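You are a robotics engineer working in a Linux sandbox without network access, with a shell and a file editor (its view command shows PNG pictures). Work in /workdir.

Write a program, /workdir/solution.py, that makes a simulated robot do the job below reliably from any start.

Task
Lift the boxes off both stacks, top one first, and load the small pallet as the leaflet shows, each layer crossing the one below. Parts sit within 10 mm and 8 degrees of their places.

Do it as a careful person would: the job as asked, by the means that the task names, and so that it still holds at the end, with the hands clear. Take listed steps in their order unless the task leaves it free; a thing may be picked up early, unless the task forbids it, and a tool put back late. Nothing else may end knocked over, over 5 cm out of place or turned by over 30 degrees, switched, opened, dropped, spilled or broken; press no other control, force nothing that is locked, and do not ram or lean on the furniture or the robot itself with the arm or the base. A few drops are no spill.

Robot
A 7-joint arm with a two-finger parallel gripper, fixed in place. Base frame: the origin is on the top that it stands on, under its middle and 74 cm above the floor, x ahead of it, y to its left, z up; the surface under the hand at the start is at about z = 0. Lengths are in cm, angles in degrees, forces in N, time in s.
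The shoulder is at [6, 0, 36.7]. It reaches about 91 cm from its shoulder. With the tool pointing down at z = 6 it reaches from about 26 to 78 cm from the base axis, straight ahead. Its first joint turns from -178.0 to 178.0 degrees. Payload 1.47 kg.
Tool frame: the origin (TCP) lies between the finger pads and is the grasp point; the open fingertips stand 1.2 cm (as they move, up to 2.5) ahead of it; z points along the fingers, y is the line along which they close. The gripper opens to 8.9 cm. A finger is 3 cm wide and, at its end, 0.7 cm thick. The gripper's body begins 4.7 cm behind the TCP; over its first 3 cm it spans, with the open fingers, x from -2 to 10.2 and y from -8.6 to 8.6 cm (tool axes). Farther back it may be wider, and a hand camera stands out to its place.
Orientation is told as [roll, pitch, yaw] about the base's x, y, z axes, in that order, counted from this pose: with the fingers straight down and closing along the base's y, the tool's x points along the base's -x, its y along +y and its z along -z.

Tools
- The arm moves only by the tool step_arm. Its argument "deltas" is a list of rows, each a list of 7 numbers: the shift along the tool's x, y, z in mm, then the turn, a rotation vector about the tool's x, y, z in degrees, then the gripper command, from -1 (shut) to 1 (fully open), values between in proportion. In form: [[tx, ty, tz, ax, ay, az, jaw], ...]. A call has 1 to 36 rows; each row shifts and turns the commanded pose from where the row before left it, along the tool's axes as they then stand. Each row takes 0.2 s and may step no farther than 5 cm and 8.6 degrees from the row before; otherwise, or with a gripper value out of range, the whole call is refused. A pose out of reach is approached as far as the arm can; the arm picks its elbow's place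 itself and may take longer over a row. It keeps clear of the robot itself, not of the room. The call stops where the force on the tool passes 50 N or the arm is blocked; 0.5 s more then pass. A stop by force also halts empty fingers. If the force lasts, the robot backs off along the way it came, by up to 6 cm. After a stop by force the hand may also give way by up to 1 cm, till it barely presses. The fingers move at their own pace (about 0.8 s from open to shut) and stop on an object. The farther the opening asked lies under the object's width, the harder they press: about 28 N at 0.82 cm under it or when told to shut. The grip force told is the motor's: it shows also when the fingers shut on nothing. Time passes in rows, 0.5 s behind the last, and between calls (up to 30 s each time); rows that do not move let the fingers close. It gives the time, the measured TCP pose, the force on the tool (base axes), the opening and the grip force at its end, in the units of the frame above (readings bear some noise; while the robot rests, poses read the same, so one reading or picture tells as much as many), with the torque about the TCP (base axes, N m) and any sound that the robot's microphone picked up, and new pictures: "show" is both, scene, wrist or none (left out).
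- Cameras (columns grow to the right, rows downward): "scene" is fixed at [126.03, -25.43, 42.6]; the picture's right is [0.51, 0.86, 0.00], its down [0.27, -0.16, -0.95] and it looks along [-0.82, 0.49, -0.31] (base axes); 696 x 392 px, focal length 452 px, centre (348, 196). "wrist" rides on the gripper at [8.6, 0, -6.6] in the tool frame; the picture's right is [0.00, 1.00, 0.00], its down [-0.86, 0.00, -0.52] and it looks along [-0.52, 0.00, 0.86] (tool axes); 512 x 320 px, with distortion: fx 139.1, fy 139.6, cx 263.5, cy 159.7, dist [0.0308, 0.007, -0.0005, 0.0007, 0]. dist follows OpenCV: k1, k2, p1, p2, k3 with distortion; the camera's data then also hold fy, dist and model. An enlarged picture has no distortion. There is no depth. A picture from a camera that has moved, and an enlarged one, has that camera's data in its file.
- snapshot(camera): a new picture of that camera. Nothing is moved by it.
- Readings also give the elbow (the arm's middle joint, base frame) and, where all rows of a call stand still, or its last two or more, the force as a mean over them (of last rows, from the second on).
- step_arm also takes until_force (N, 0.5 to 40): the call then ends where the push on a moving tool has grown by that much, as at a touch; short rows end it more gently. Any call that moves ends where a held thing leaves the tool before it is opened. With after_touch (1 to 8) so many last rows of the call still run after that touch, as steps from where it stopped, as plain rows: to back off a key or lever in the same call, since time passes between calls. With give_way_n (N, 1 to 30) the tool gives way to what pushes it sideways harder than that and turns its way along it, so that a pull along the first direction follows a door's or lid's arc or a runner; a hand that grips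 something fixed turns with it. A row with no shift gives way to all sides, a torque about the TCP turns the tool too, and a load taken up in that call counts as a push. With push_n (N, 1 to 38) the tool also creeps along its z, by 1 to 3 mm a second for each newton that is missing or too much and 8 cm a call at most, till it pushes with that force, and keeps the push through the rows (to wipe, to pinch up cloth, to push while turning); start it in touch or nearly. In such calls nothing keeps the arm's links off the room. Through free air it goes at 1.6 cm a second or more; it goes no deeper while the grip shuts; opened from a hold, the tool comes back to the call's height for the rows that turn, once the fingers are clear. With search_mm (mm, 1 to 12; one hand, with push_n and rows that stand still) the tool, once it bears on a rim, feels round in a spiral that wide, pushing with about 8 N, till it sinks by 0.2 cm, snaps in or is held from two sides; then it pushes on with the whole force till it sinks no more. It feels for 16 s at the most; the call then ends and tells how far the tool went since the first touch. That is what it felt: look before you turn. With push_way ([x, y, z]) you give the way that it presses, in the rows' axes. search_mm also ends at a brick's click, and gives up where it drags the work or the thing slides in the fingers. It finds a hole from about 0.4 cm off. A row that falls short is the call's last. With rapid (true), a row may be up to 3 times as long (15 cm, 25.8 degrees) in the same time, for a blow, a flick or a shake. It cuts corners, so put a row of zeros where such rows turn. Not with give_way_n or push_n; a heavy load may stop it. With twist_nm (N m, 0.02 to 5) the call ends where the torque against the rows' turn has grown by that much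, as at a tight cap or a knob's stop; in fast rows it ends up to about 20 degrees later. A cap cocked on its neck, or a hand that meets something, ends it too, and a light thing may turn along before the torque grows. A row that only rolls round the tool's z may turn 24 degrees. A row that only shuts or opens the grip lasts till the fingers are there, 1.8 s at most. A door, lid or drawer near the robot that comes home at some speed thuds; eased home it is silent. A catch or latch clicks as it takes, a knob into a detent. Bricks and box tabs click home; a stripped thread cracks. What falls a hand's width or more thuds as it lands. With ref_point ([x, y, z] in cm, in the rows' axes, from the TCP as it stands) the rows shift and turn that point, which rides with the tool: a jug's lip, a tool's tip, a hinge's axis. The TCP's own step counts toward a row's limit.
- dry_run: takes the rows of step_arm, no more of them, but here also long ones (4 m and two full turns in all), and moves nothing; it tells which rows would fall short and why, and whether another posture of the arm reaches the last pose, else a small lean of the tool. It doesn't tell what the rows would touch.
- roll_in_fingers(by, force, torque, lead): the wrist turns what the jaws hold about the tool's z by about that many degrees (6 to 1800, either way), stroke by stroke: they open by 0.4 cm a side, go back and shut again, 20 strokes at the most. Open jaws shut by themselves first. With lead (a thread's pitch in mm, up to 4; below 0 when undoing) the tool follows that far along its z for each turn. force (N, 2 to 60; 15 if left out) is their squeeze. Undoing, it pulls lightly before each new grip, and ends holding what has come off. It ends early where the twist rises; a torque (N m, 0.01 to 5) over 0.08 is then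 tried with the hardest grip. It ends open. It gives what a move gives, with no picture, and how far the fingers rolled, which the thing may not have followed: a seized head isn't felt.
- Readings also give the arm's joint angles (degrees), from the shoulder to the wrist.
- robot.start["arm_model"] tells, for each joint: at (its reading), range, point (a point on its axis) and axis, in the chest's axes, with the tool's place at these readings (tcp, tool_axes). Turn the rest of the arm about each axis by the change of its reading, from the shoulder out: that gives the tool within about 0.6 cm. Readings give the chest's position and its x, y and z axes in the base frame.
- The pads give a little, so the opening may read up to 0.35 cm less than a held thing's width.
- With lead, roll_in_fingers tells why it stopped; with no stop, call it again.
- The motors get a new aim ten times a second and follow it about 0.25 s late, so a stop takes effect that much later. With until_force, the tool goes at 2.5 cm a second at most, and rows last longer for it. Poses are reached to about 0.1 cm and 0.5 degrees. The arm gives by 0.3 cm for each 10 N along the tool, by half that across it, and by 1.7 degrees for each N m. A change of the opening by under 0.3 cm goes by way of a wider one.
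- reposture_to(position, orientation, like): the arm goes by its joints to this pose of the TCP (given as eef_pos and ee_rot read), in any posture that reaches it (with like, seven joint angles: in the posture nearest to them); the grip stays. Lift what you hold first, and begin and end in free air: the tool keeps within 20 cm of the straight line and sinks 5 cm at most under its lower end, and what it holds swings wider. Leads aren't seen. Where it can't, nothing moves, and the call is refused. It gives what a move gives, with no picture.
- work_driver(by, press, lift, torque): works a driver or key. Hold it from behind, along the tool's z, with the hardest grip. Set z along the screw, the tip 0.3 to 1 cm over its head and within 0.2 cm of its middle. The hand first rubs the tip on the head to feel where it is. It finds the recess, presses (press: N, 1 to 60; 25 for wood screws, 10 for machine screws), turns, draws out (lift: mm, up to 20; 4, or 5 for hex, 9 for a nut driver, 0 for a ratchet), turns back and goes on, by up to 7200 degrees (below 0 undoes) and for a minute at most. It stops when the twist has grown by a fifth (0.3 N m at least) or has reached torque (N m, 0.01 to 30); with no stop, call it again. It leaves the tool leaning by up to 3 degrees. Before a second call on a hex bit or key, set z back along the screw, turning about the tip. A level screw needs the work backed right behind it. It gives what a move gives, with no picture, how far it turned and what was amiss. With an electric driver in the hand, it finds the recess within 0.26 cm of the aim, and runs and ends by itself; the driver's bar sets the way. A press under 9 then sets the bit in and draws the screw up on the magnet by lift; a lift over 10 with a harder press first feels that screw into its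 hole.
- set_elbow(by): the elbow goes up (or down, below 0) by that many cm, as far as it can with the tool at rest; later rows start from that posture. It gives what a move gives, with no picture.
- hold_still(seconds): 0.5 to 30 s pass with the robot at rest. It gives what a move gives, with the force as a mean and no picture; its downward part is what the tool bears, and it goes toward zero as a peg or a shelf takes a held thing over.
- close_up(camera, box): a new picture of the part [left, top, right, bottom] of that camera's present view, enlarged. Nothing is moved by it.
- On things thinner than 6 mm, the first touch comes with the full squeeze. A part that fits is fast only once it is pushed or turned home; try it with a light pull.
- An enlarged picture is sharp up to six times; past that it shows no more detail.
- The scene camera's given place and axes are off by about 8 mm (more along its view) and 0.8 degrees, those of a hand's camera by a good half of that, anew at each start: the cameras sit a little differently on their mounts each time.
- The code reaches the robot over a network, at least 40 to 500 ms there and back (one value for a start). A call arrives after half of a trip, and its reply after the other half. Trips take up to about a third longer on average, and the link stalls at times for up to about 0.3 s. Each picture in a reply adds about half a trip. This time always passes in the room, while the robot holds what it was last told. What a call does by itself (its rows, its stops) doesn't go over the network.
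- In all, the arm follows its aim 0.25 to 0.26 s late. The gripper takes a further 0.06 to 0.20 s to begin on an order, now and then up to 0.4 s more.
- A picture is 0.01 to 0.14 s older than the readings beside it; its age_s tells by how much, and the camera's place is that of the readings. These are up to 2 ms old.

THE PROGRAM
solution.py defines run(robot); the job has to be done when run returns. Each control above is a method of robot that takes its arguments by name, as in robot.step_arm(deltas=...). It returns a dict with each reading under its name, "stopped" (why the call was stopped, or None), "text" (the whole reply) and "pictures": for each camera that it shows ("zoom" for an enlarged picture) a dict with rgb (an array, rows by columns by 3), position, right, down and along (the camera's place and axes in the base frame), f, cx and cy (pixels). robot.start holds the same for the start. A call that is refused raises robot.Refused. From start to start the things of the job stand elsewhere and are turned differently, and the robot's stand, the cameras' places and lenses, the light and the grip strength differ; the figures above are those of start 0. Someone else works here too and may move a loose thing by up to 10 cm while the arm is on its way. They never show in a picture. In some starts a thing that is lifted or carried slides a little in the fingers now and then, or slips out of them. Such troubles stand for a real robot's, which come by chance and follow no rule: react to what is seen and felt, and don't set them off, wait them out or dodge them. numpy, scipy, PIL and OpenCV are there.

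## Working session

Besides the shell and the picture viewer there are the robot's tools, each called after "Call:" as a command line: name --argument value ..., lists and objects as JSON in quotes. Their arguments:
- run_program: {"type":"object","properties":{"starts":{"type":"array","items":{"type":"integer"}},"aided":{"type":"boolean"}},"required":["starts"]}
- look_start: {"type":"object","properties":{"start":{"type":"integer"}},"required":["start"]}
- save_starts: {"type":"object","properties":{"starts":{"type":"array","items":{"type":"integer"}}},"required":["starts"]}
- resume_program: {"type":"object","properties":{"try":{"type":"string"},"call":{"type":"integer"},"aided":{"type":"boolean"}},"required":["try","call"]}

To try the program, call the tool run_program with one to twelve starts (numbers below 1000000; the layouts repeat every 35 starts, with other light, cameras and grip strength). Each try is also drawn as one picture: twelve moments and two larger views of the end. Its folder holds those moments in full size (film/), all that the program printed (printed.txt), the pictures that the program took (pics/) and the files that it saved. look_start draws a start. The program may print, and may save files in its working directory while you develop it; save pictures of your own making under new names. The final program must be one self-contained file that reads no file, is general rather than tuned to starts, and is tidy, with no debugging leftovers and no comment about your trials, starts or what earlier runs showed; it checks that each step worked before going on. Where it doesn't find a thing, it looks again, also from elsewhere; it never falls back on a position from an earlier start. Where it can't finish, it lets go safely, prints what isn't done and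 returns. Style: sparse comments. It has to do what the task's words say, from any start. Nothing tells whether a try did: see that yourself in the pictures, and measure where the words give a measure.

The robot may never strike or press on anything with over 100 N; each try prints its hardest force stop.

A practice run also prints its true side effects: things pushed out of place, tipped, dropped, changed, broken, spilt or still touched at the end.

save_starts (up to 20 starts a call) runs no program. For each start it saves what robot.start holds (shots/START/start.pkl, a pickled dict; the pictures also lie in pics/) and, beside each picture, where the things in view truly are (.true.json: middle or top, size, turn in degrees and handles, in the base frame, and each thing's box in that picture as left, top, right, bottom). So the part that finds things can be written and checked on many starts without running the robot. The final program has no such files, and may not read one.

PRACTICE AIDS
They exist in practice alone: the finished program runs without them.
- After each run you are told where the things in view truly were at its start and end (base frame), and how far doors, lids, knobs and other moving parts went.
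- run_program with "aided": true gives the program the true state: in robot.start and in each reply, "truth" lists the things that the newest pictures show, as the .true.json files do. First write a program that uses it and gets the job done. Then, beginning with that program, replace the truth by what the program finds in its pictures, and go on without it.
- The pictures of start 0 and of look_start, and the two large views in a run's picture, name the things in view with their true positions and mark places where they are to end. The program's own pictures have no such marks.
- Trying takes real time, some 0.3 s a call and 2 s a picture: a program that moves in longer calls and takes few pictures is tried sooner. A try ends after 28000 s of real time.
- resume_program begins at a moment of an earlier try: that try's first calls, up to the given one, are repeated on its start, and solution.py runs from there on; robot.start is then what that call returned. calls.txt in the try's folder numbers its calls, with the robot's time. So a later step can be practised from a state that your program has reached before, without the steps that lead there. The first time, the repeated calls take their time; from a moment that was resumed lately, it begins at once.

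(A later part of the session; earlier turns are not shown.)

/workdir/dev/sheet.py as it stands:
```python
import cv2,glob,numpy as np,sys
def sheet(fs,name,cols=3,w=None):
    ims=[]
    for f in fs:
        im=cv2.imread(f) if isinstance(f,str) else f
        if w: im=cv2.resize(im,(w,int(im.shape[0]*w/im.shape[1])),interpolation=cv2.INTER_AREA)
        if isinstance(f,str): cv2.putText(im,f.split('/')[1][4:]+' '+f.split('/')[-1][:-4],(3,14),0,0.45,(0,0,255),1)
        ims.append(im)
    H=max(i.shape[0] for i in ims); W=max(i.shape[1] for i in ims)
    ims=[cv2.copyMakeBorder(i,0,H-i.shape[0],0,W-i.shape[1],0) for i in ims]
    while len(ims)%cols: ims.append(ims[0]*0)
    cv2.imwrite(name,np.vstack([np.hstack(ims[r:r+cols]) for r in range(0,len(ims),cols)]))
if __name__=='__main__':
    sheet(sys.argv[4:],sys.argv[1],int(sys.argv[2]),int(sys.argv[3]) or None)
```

Call:
run_program --starts '[44,45,48,49,52,54,61,63,68,2,85,134]' --aided true

```text
start 44: the program crashed; ended at 5 s after 3 calls; force stops 0; side effects: none; picture: runs/011_start44/film.png
truly, at the start (base frame, cm): wide flat box middle [34.1, -25.3, 16.9], turned 42.0 degrees; brown gearbox box middle [30.6, -28.4, 12.0], turned 132.0 degrees; brown gearbox box middle [37.6, -22.2, 12.0], turned 131.0 degrees; brown gearbox box middle [57.6, 16.0, 12.0], turned 124.0 degrees; brown gearbox box middle [66.8, 24.2, 12.0], turned -69.0 degrees; white coupling box middle [30.4, -28.3, 7.2], turned 132.0 degrees; white coupling box middle [37.5, -22.0, 7.2], turned 132.0 degrees; white coupling box middle [57.3, 16.1, 7.2], turned 123.0 degrees; white coupling box middle [66.6, 24.3, 7.2], turned -70.0 degrees; green filter box middle [30.5, -28.5, 2.4], turned 131.0 degrees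; green filter box middle [37.8, -22.2, 2.4], turned 130.0 degrees; green filter box middle [57.4, 16.2, 2.4], turned 124.0 degrees; green filter box middle [66.6, 24.5, 2.4], turned -69.0 degrees
truly, at the end (base frame, cm): wide flat box middle [34.1, -25.3, 16.9], turned 42.0 degrees; brown gearbox box middle [30.6, -28.4, 12.0], turned 132.0 degrees; brown gearbox box middle [37.6, -22.2, 12.0], turned 131.0 degrees; brown gearbox box middle [57.6, 16.0, 12.0], turned 124.0 degrees; brown gearbox box middle [66.8, 24.2, 12.0], turned -69.0 degrees; white coupling box middle [30.4, -28.3, 7.2], turned 132.0 degrees; white coupling box middle [37.5, -22.0, 7.2], turned 132.0 degrees; white coupling box middle [57.3, 16.1, 7.2], turned 123.0 degrees; white coupling box middle [66.6, 24.3, 7.2], turned -70.0 degrees; green filter box middle [30.5, -28.5, 2.4], turned 131.0 degrees; green filter box middle [37.8, -22.2, 2.4], turned 130.0 degrees; green filter box middle [57.4, 16.2, 2.4], turned 124.0 degrees; green filter box middle [66.6, 24.5, 2.4], turned -69.0 degrees
Traceback (most recent call last):
  File "solution.py", line 104, in run
    P=[t for t in truth.values() if t['name'].startswith('small')][0]; c=np.array(P['centre'])
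      ~~~~~~~~~~~~~~~~~~~~~~~~~~~~~~~~~~~~~~~~~~~~~~~~~~~~~~~~~~~~^^^
IndexError: list index out of range

start 45: the program ran to its end; ended at 22 s after 15 calls; force stops 0; side effects: none; picture: runs/011_start45/film.png
truly, at the start (base frame, cm): wide flat box middle [25.9, -16.9, 16.9], turned 14.0 degrees; brown gearbox box middle [21.3, -17.9, 12.0], turned 104.0 degrees; brown gearbox box middle [30.4, -15.8, 12.0], turned 103.0 degrees; brown gearbox box middle [50.6, 19.4, 12.0], turned 157.0 degrees; brown gearbox box middle [65.3, 25.9, 12.0], turned 147.0 degrees; white coupling box middle [21.2, -17.8, 7.2], turned 104.0 degrees; white coupling box middle [30.4, -15.6, 7.2], turned 104.0 degrees; white coupling box middle [50.3, 19.3, 7.2], turned 157.0 degrees; white coupling box middle [65.5, 25.9, 7.2], turned 146.0 degrees; green filter box middle [21.2, -18.0, 2.4], turned 103.0 degrees; green filter box middle [30.6, -15.9, 2.4], turned 102.0 degrees; green filter box middle [50.4, 19.4, 2.4], turned 157.0 degrees; green filter box middle [65.7, 25.7, 2.4], turned 148.0 degrees; small pallet middle [42.4, 2.8, 1.6], turned 45.0 degrees; pallet load leaflet middle [35.6, 41.9, 13.3], turned 50.0 degrees
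truly, at the end (base frame, cm): wide flat box middle [25.9, -16.9, 16.9], turned 14.0 degrees; brown gearbox box middle [21.3, -17.9, 12.0], turned 104.0 degrees; brown gearbox box middle [30.4, -15.8, 12.0], turned 103.0 degrees; brown gearbox box middle [50.6, 19.4, 12.0], turned 157.0 degrees; brown gearbox box middle [65.3, 25.9, 12.0], turned 147.0 degrees; white coupling box middle [21.2, -17.8, 7.2], turned 104.0 degrees; white coupling box middle [30.4, -15.6, 7.2], turned 104.0 degrees; white coupling box middle [50.3, 19.3, 7.2], turned 157.0 degrees; white coupling box middle [65.5, 25.9, 7.2], turned 146.0 degrees; green filter box middle [21.2, -18.0, 2.4], turned 103.0 degrees; green filter box middle [30.6, -15.9, 2.4], turned 102.0 degrees; green filter box middle [50.4, 19.4, 2.4], turned 157.0 degrees; green filter box middle [65.7, 25.7, 2.4], turned 148.0 degrees; small pallet middle [42.4, 2.8, 1.6], turned 45.0 degrees
None [7.4, -19.7, -2.9, 138.0, -1.0, 61.8, 90.9]

start 48: the program ran to its end; ended at 18 s after 15 calls; force stops 0; side effects: none; picture: runs/011_start48/film.png
truly, at the start (base frame, cm): wide flat box middle [29.6, -6.3, 16.9], turned 47.0 degrees; brown gearbox box middle [26.3, -9.6, 12.0], turned 136.0 degrees; brown gearbox box middle [32.9, -3.0, 12.0], turned 135.0 degrees; brown gearbox box middle [66.9, 23.6, 12.0], turned -104.0 degrees; brown gearbox box middle [76.9, 38.0, 12.0], turned 15.0 degrees; white coupling box middle [26.1, -9.6, 7.2], turned 136.0 degrees; white coupling box middle [32.7, -2.8, 7.2], turned 136.0 degrees; white coupling box middle [66.9, 23.3, 7.2], turned -104.0 degrees; white coupling box middle [76.7, 37.9, 7.2], turned 15.0 degrees; green filter box middle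 [26.3, -9.7, 2.4], turned 135.0 degrees; green filter box middle [33.1, -3.0, 2.4], turned 135.0 degrees; green filter box middle [66.9, 23.3, 2.4], turned -104.0 degrees; green filter box middle [76.5, 37.9, 2.4], turned 16.0 degrees; pallet load leaflet middle [31.3, 42.6, 13.3], turned 42.0 degrees; small pallet middle [42.4, 17.0, 1.6], turned 45.0 degrees
truly, at the end (base frame, cm): wide flat box middle [29.6, -6.3, 16.9], turned 47.0 degrees; brown gearbox box middle [26.3, -9.6, 12.0], turned 136.0 degrees; brown gearbox box middle [32.9, -3.0, 12.0], turned 135.0 degrees; brown gearbox box middle [66.9, 23.6, 12.0], turned -104.0 degrees; brown gearbox box middle [76.9, 38.0, 12.0], turned 15.0 degrees; white coupling box middle [26.1, -9.6, 7.2], turned 136.0 degrees; white coupling box middle [32.7, -2.8, 7.2], turned 136.0 degrees; white coupling box middle [66.9, 23.3, 7.2], turned -104.0 degrees; white coupling box middle [76.7, 37.9, 7.2], turned 15.0 degrees; green filter box middle [26.3, -9.7, 2.4], turned 135.0 degrees; green filter box middle [33.1, -3.0, 2.4], turned 135.0 degrees; green filter box middle [66.9, 23.3, 2.4], turned -104.0 degrees; green filter box middle [76.5, 37.9, 2.4], turned 16.0 degrees; small pallet middle [42.4, 17.0, 1.6], turned 45.0 degrees; pallet load leaflet middle [31.3, 42.6, 13.3], turned 42.0 degrees
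None [31.5, -12.5, -6.1, 131.4, -1.4, 60.9, 91.4]

start 49: the program ran to its end; ended at 20 s after 14 calls; force stops 0; side effects: none; picture: runs/011_start49/film.png
truly, at the start (base frame, cm): wide flat box middle [24.0, -16.4, 16.9], turned 10.0 degrees; brown gearbox box middle [19.4, -17.1, 12.0], turned 100.0 degrees; brown gearbox box middle [28.6, -15.6, 12.0], turned 99.0 degrees; brown gearbox box middle [54.9, 20.3, 12.0], turned 102.0 degrees; brown gearbox box middle [67.7, 11.0, 12.0], turned 117.0 degrees; white coupling box middle [19.3, -17.0, 7.2], turned 100.0 degrees; white coupling box middle [28.6, -15.4, 7.2], turned 100.0 degrees; white coupling box middle [54.7, 20.6, 7.2], turned 102.0 degrees; white coupling box middle [67.8, 10.9, 7.2], turned 116.0 degrees; green filter box middle [19.3, -17.2, 2.4], turned 99.0 degrees; green filter box middle [28.8, -15.7, 2.4], turned 98.0 degrees; green filter box middle [54.8, 20.6, 2.4], turned 103.0 degrees; green filter box middle [67.9, 10.7, 2.4], turned 118.0 degrees; small pallet middle [42.4, 2.8, 1.6], turned 45.0 degrees
truly, at the end (base frame, cm): wide flat box middle [24.0, -16.4, 16.9], turned 10.0 degrees; brown gearbox box middle [19.4, -17.1, 12.0], turned 100.0 degrees; brown gearbox box middle [28.6, -15.6, 12.0], turned 99.0 degrees; brown gearbox box middle [54.9, 20.3, 12.0], turned 102.0 degrees; brown gearbox box middle [67.7, 11.0, 12.0], turned 117.0 degrees; white coupling box middle [19.3, -17.0, 7.2], turned 100.0 degrees; white coupling box middle [28.6, -15.4, 7.2], turned 100.0 degrees; white coupling box middle [54.7, 20.6, 7.2], turned 102.0 degrees; white coupling box middle [67.8, 10.9, 7.2], turned 116.0 degrees; green filter box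 middle [19.3, -17.2, 2.4], turned 99.0 degrees; green filter box middle [28.8, -15.7, 2.4], turned 98.0 degrees; green filter box middle [54.8, 20.6, 2.4], turned 103.0 degrees; green filter box middle [67.9, 10.7, 2.4], turned 118.0 degrees; small pallet middle [42.4, 2.8, 1.6], turned 45.0 degrees
None [-6.2, -20.1, 9.7, 138.1, 3.9, 61.7, 86.9]

start 52: the program ran to its end; ended at 19 s after 14 calls; force stops 0; side effects: none; picture: runs/011_start52/film.png
truly, at the start (base frame, cm): wide flat box middle [29.3, 17.8, 16.9], turned -27.0 degrees; brown gearbox box middle [33.5, 15.6, 12.0], turned 61.0 degrees; brown gearbox box middle [86.0, -3.6, 12.0], turned 151.0 degrees; brown gearbox box middle [73.9, 15.2, 12.0], turned -126.0 degrees; white coupling box middle [33.6, 15.8, 7.2], turned 62.0 degrees; white coupling box middle [85.7, -3.5, 7.2], turned 151.0 degrees; white coupling box middle [73.9, 15.4, 7.2], turned -127.0 degrees; green filter box middle [33.5, 15.4, 2.4], turned 61.0 degrees; green filter box middle [85.7, -3.5, 2.4], turned 151.0 degrees; green filter box middle [74.1, 15.6, 2.4], turned -125.0 degrees; small pallet middle [52.0, 12.0, 1.6], turned 0.0 degrees
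truly, at the end (base frame, cm): wide flat box middle [29.3, 17.8, 16.9], turned -27.0 degrees; brown gearbox box middle [33.5, 15.6, 12.0], turned 61.0 degrees; brown gearbox box middle [86.0, -3.6, 12.0], turned 151.0 degrees; brown gearbox box middle [73.9, 15.2, 12.0], turned -126.0 degrees; white coupling box middle [33.6, 15.8, 7.2], turned 62.0 degrees; white coupling box middle [85.7, -3.5, 7.2], turned 151.0 degrees; white coupling box middle [73.9, 15.4, 7.2], turned -127.0 degrees; green filter box middle [33.5, 15.4, 2.4], turned 61.0 degrees; green filter box middle [85.7, -3.5, 2.4], turned 151.0 degrees; green filter box middle [74.1, 15.6, 2.4], turned -125.0 degrees; small pallet middle [52.0, 12.0, 1.6], turned 0.0 degrees
None [34.3, 1.8, -20.0, 116.0, 0.8, 62.4, 89.5]

start 54: the program crashed; ended at 5 s after 3 calls; force stops 0; side effects: none; picture: runs/011_start54/film.png
truly, at the start (base frame, cm): wide flat box middle [25.7, 14.0, 16.9], turned -32.0 degrees; brown gearbox box middle [29.6, 11.5, 12.0], turned 56.0 degrees; brown gearbox box middle [72.0, 20.9, 12.0], turned -177.0 degrees; brown gearbox box middle [77.2, 6.5, 12.0], turned 46.0 degrees; white coupling box middle [21.8, 16.8, 7.2], turned 58.0 degrees; white coupling box middle [29.8, 11.7, 7.2], turned 58.0 degrees; white coupling box middle [71.8, 20.8, 7.2], turned -178.0 degrees; white coupling box middle [77.2, 6.3, 7.2], turned 45.0 degrees; green filter box middle [21.7, 16.6, 2.4], turned 57.0 degrees; green filter box middle [29.7, 11.3, 2.4], turned 56.0 degrees; green filter box middle [71.7, 20.9, 2.4], turned -177.0 degrees; green filter box middle [77.0, 6.2, 2.4], turned 47.0 degrees
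truly, at the end (base frame, cm): wide flat box middle [25.7, 14.0, 16.9], turned -32.0 degrees; brown gearbox box middle [29.6, 11.5, 12.0], turned 56.0 degrees; brown gearbox box middle [72.0, 20.9, 12.0], turned -177.0 degrees; brown gearbox box middle [77.2, 6.5, 12.0], turned 46.0 degrees; white coupling box middle [21.8, 16.8, 7.2], turned 58.0 degrees; white coupling box middle [29.8, 11.7, 7.2], turned 58.0 degrees; white coupling box middle [71.8, 20.8, 7.2], turned -178.0 degrees; white coupling box middle [77.2, 6.3, 7.2], turned 45.0 degrees; green filter box middle [21.7, 16.6, 2.4], turned 57.0 degrees; green filter box middle [29.7, 11.3, 2.4], turned 56.0 degrees; green filter box middle [71.7, 20.9, 2.4], turned -177.0 degrees; green filter box middle [77.0, 6.2, 2.4], turned 47.0 degrees
Traceback (most recent call last):
  File "solution.py", line 104, in run
    P=[t for t in truth.values() if t['name'].startswith('small')][0]; c=np.array(P['centre'])
      ~~~~~~~~~~~~~~~~~~~~~~~~~~~~~~~~~~~~~~~~~~~~~~~~~~~~~~~~~~~~^^^
IndexError: list index out of range

start 61: the program ran to its end; ended at 19 s after 15 calls; force stops 0; side effects: none; picture: runs/011_start61/film.png
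truly, at the start (base frame, cm): wide flat box middle [21.9, -17.2, 16.9], turned 67.0 degrees; brown gearbox box middle [19.9, -21.4, 12.0], turned 156.0 degrees; brown gearbox box middle [23.8, -12.9, 12.0], turned 155.0 degrees; brown gearbox box middle [57.3, 18.5, 12.0], turned -44.0 degrees; brown gearbox box middle [69.3, 27.7, 12.0], turned 75.0 degrees; white coupling box middle [19.8, -21.4, 7.2], turned 156.0 degrees; white coupling box middle [23.7, -12.8, 7.2], turned 156.0 degrees; white coupling box middle [57.6, 18.4, 7.2], turned -44.0 degrees; white coupling box middle [69.3, 27.6, 7.2], turned 74.0 degrees; green filter box middle [19.9, -21.5, 2.4], turned 155.0 degrees; green filter box middle [24.0, -12.8, 2.4], turned 154.0 degrees; green filter box middle [57.6, 18.4, 2.4], turned -44.0 degrees; green filter box middle [69.2, 27.3, 2.4], turned 76.0 degrees; small pallet middle [42.4, 2.8, 1.6], turned 45.0 degrees; pallet load leaflet middle [36.0, 36.2, 13.3], turned 62.0 degrees
truly, at the end (base frame, cm): wide flat box middle [21.9, -17.2, 16.9], turned 67.0 degrees; brown gearbox box middle [19.9, -21.4, 12.0], turned 156.0 degrees; brown gearbox box middle [23.8, -12.9, 12.0], turned 155.0 degrees; brown gearbox box middle [57.3, 18.5, 12.0], turned -44.0 degrees; brown gearbox box middle [69.3, 27.7, 12.0], turned 75.0 degrees; white coupling box middle [19.8, -21.4, 7.2], turned 156.0 degrees; white coupling box middle [23.7, -12.8, 7.2], turned 156.0 degrees; white coupling box middle [57.6, 18.4, 7.2], turned -44.0 degrees; white coupling box middle [69.3, 27.6, 7.2], turned 74.0 degrees; green filter box middle [19.9, -21.5, 2.4], turned 155.0 degrees; green filter box middle [24.0, -12.8, 2.4], turned 154.0 degrees; green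 filter box middle [57.6, 18.4, 2.4], turned -44.0 degrees; green filter box middle [69.2, 27.3, 2.4], turned 76.0 degrees; small pallet middle [42.4, 2.8, 1.6], turned 45.0 degrees; pallet load leaflet middle [36.0, 36.2, 13.3], turned 62.0 degrees
None [2.7, -19.7, 1.6, 138.1, 0.5, 61.5, 89.8]

start 63: the program ran to its end; ended at 19 s after 14 calls; force stops 0; side effects: none; picture: runs/011_start63/film.png
truly, at the start (base frame, cm): wide flat box middle [30.4, -7.6, 16.9], turned -11.0 degrees; brown gearbox box middle [25.9, -6.5, 12.0], turned 78.0 degrees; brown gearbox box middle [35.0, -8.5, 12.0], turned 77.0 degrees; brown gearbox box middle [74.1, -22.2, 12.0], turned 85.0 degrees; brown gearbox box middle [87.6, -6.7, 12.0], turned 94.0 degrees; white coupling box middle [25.8, -6.4, 7.2], turned 78.0 degrees; white coupling box middle [35.1, -8.3, 7.2], turned 78.0 degrees; white coupling box middle [74.0, -22.0, 7.2], turned 85.0 degrees; white coupling box middle [87.7, -6.8, 7.2], turned 94.0 degrees; green filter box middle [25.8, -6.5, 2.4], turned 77.0 degrees; green filter box middle [35.1, -8.7, 2.4], turned 77.0 degrees; green filter box middle [74.0, -22.0, 2.4], turned 86.0 degrees; green filter box middle [87.6, -7.1, 2.4], turned 95.0 degrees; small pallet middle [57.0, -13.0, 1.6], turned 0.0 degrees
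truly, at the end (base frame, cm): wide flat box middle [30.4, -7.6, 16.9], turned -11.0 degrees; brown gearbox box middle [25.9, -6.5, 12.0], turned 78.0 degrees; brown gearbox box middle [35.0, -8.5, 12.0], turned 77.0 degrees; brown gearbox box middle [74.1, -22.2, 12.0], turned 85.0 degrees; brown gearbox box middle [87.6, -6.7, 12.0], turned 94.0 degrees; white coupling box middle [25.8, -6.4, 7.2], turned 78.0 degrees; white coupling box middle [35.1, -8.3, 7.2], turned 78.0 degrees; white coupling box middle [74.0, -22.0, 7.2], turned 85.0 degrees; white coupling box middle [87.7, -6.8, 7.2], turned 94.0 degrees; green filter box middle [25.8, -6.5, 2.4], turned 77.0 degrees; green filter box middle [35.1, -8.7, 2.4], turned 77.0 degrees; green filter box middle [74.0, -22.0, 2.4], turned 86.0 degrees; green filter box middle [87.6, -7.1, 2.4], turned 95.0 degrees; small pallet middle [57.0, -13.0, 1.6], turned 0.0 degrees
None [-2.8, 11.1, -12.4, 104.7, 2.7, 64.3, 88.2]

start 68: the program ran to its end; ended at 21 s after 14 calls; force stops 0; side effects: none; picture: runs/011_start68/film.png
truly, at the start (base frame, cm): wide flat box middle [31.7, -3.8, 16.9], turned -77.0 degrees; brown gearbox box middle [30.7, 0.8, 12.0], turned 13.0 degrees; brown gearbox box middle [32.7, -8.4, 12.0], turned 11.0 degrees; brown gearbox box middle [60.2, -39.6, 12.0], turned -144.0 degrees; brown gearbox box middle [69.0, -52.9, 12.0], turned -10.0 degrees; white coupling box middle [30.9, 0.9, 7.2], turned 13.0 degrees; white coupling box middle [32.9, -8.4, 7.2], turned 13.0 degrees; white coupling box middle [60.0, -39.9, 7.2], turned -145.0 degrees; white coupling box middle [68.9, -52.9, 7.2], turned -11.0 degrees; green filter box middle [30.7,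 0.9, 2.4], turned 12.0 degrees; green filter box middle [32.5, -8.6, 2.4], turned 11.0 degrees; green filter box middle [60.0, -39.8, 2.4], turned -144.0 degrees; green filter box middle [68.7, -52.8, 2.4], turned -9.0 degrees; small pallet middle [45.3, -28.3, 1.6], turned -45.0 degrees
truly, at the end (base frame, cm): wide flat box middle [31.7, -3.8, 16.9], turned -77.0 degrees; brown gearbox box middle [30.7, 0.8, 12.0], turned 13.0 degrees; brown gearbox box middle [32.7, -8.4, 12.0], turned 11.0 degrees; brown gearbox box middle [60.2, -39.6, 12.0], turned -144.0 degrees; brown gearbox box middle [69.0, -52.9, 12.0], turned -10.0 degrees; white coupling box middle [30.9, 0.9, 7.2], turned 13.0 degrees; white coupling box middle [32.9, -8.4, 7.2], turned 13.0 degrees; white coupling box middle [60.0, -39.9, 7.2], turned -145.0 degrees; white coupling box middle [68.9, -52.9, 7.2], turned -11.0 degrees; green filter box middle [30.7, 0.9, 2.4], turned 12.0 degrees; green filter box middle [32.5, -8.6, 2.4], turned 11.0 degrees; green filter box middle [60.0, -39.8, 2.4], turned -144.0 degrees; green filter box middle [68.7, -52.8, 2.4], turned -9.0 degrees; small pallet middle [45.3, -28.3, 1.6], turned -45.0 degrees
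None [-5.0, 3.7, -31.5, 114.4, 2.3, 62.4, 88.2]

start 2: the program ran to its end; ended at 21 s after 15 calls; force stops 0; side effects: none; picture: runs/011_start2/film.png
truly, at the start (base frame, cm): wide flat box middle [74.8, -15.8, 16.9], turned 178.0 degrees; brown gearbox box middle [79.5, -16.1, 12.0], turned -93.0 degrees; brown gearbox box middle [70.1, -15.6, 12.0], turned -94.0 degrees; brown gearbox box middle [32.0, -17.9, 12.0], turned 83.0 degrees; brown gearbox box middle [28.9, 0.4, 12.0], turned -7.0 degrees; white coupling box middle [79.5, -16.3, 7.2], turned -93.0 degrees; white coupling box middle [70.1, -15.8, 7.2], turned -93.0 degrees; white coupling box middle [31.9, -17.6, 7.2], turned 83.0 degrees; white coupling box middle [28.7, 0.3, 7.2], turned -7.0 degrees; green filter box middle [79.5, -16.1, 2.4], turned -94.0 degrees; green filter box middle [70.0, -15.4, 2.4], turned -95.0 degrees; green filter box middle [31.9, -17.6, 2.4], turned 83.0 degrees; green filter box middle [28.5, 0.4, 2.4], turned -6.0 degrees; pallet load leaflet middle [30.6, -48.0, 13.3], turned 173.0 degrees; small pallet middle [48.0, -12.0, 1.6], turned -180.0 degrees
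truly, at the end (base frame, cm): wide flat box middle [74.8, -15.8, 16.9], turned 178.0 degrees; brown gearbox box middle [79.5, -16.1, 12.0], turned -93.0 degrees; brown gearbox box middle [70.1, -15.6, 12.0], turned -94.0 degrees; brown gearbox box middle [32.0, -17.9, 12.0], turned 83.0 degrees; brown gearbox box middle [28.9, 0.4, 12.0], turned -7.0 degrees; white coupling box middle [79.5, -16.3, 7.2], turned -93.0 degrees; white coupling box middle [70.1, -15.8, 7.2], turned -93.0 degrees; white coupling box middle [31.9, -17.6, 7.2], turned 83.0 degrees; white coupling box middle [28.7, 0.3, 7.2], turned -7.0 degrees; green filter box middle [79.5, -16.1, 2.4], turned -94.0 degrees; green filter box middle [70.0, -15.4, 2.4], turned -95.0 degrees; green filter box middle [31.9, -17.6, 2.4], turned 83.0 degrees; green filter box middle [28.5, 0.4, 2.4], turned -6.0 degrees; small pallet middle [48.0, -12.0, 1.6], turned -180.0 degrees
None [-18.3, -5.6, 2.3, 124.3, 0.3, 61.3, 89.9]

start 85: the simulator could not run this start; take another

start 134: the program ran to its end; ended at 19 s after 15 calls; force stops 0; side effects: none; picture: runs/011_start134/film.png
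truly, at the start (base frame, cm): wide flat box middle [25.0, 22.7, 16.9], turned -2.0 degrees; brown gearbox box middle [20.3, 23.0, 12.0], turned 87.0 degrees; brown gearbox box middle [29.7, 22.5, 12.0], turned 86.0 degrees; brown gearbox box middle [72.5, 14.0, 12.0], turned -9.0 degrees; brown gearbox box middle [87.2, 14.0, 12.0], turned 100.0 degrees; white coupling box middle [20.3, 23.2, 7.2], turned 87.0 degrees; white coupling box middle [29.7, 22.7, 7.2], turned 87.0 degrees; white coupling box middle [72.8, 14.1, 7.2], turned -10.0 degrees; white coupling box middle [87.3, 13.8, 7.2], turned 100.0 degrees; green filter box middle [20.3, 23.0, 2.4], turned 86.0 degrees; green filter box middle [29.8, 22.3, 2.4], turned 86.0 degrees; green filter box middle [72.8, 14.1, 2.4], turned -9.0 degrees; green filter box middle [87.3, 13.6, 2.4], turned 101.0 degrees; small pallet middle [52.0, 12.0, 1.6], turned 0.0 degrees
truly, at the end (base frame, cm): wide flat box middle [25.0, 22.7, 16.9], turned -2.0 degrees; brown gearbox box middle [20.3, 23.0, 12.0], turned 87.0 degrees; brown gearbox box middle [29.7, 22.5, 12.0], turned 86.0 degrees; brown gearbox box middle [72.5, 14.0, 12.0], turned -9.0 degrees; brown gearbox box middle [87.2, 14.0, 12.0], turned 100.0 degrees; white coupling box middle [20.3, 23.2, 7.2], turned 87.0 degrees; white coupling box middle [29.7, 22.7, 7.2], turned 87.0 degrees; white coupling box middle [72.8, 14.1, 7.2], turned -10.0 degrees; white coupling box middle [87.3, 13.8, 7.2], turned 100.0 degrees; green filter box middle [20.3, 23.0, 2.4], turned 86.0 degrees; green filter box middle [29.8, 22.3, 2.4], turned 86.0 degrees; green filter box middle [72.8, 14.1, 2.4], turned -9.0 degrees; green filter box middle [87.3, 13.6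, 2.4], turned 101.0 degrees; small pallet middle [52.0, 12.0, 1.6], turned 0.0 degrees; pallet load leaflet middle [70.4, 43.2, 13.3], turned -11.0 degrees
None [30.8, 1.7, -16.3, 116.2, 0.6, 62.2, 89.9]
```

```bash
cd /workdir; F=""; for d in runs/011_*; do F="$F $(ls $d/pics/*_zoom.png | tail -1)"; done; python3 dev/sheet.py tmp/a.png 3 640 $F
```

```text
(no output)
```

View /workdir/tmp/a.png

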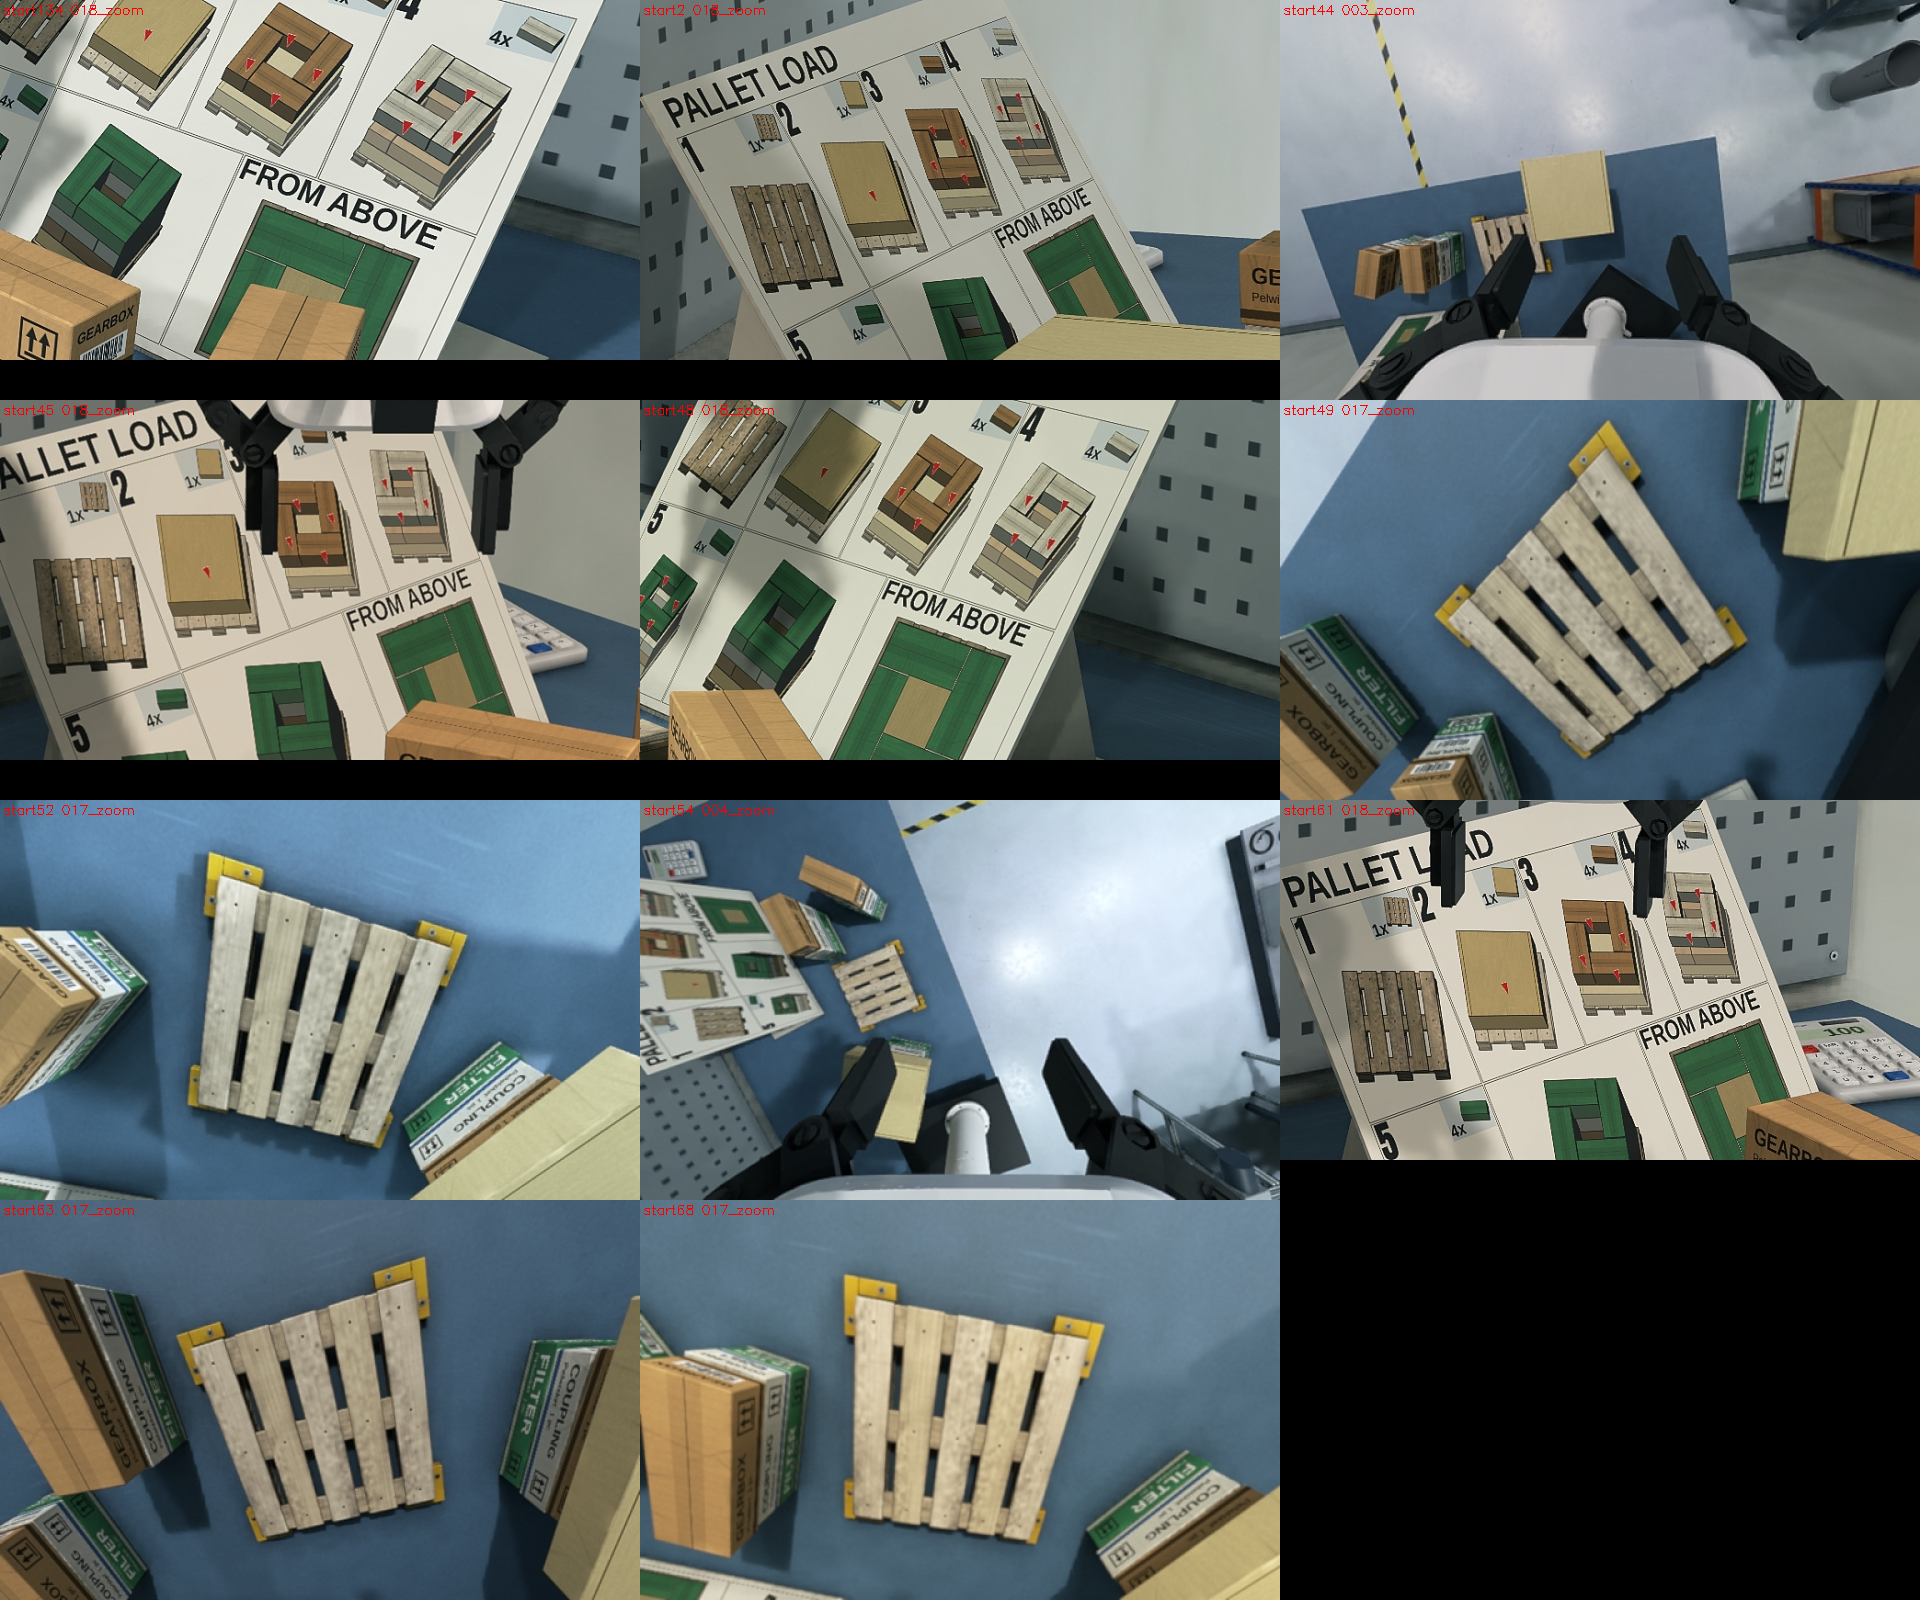

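```bash
cd /workdir; cat > tmp/t.py <<'E'
import cv2,numpy as np
im=cv2.imread('runs/004_start1/pics/005_zoom.png')
src=np.float32([[940-696,447-392],[1171-696,497-392],[1104-696,717-392],[875-696,652-392]])
H=cv2.getPerspectiveTransform(src,np.float32([[50,50],[650,50],[650,650],[50,650]]))
o=cv2.warpPerspective(im,H,(700,700),flags=cv2.INTER_CUBIC)
for k in range(-10,11):
    u=350+30*k; cv2.line(o,(u,0),(u,20),(0,0,255)); cv2.line(o,(0,u),(20,u),(0,0,255)); cv2.putText(o,str(k),(u-6,34),0,.35,(0,0,255)); cv2.putText(o,str(-k),(22,u+4),0,.35,(0,0,255))
cv2.imwrite('tmp/a.png',o)
g=o.astype(int); m=(g[...,1]-g[...,2]>15)
for row in (130,350,560):
    d=np.flatnonzero(np.diff(m[row-8:row+8].mean(0)>.5)); print('row',row,((d+.5-350)/30).round(2))
    d=np.flatnonzero(np.diff(m[:,row-8:row+8].mean(1)>.5)); print('col',row,((d+.5-350)/30).round(2))
E
python3 tmp/t.py
```

```text
row 130 [-9.45  3.52  3.75  9.38]
col 130 [-9.55 -3.92 -3.68  9.35]
row 350 [-9.48 -3.88  3.75  9.38]
col 350 [-9.48 -3.85  3.82  9.45]
row 560 [-9.48 -3.88 -3.65  9.35]
col 560 [-9.38  3.65  3.88  9.55]
```

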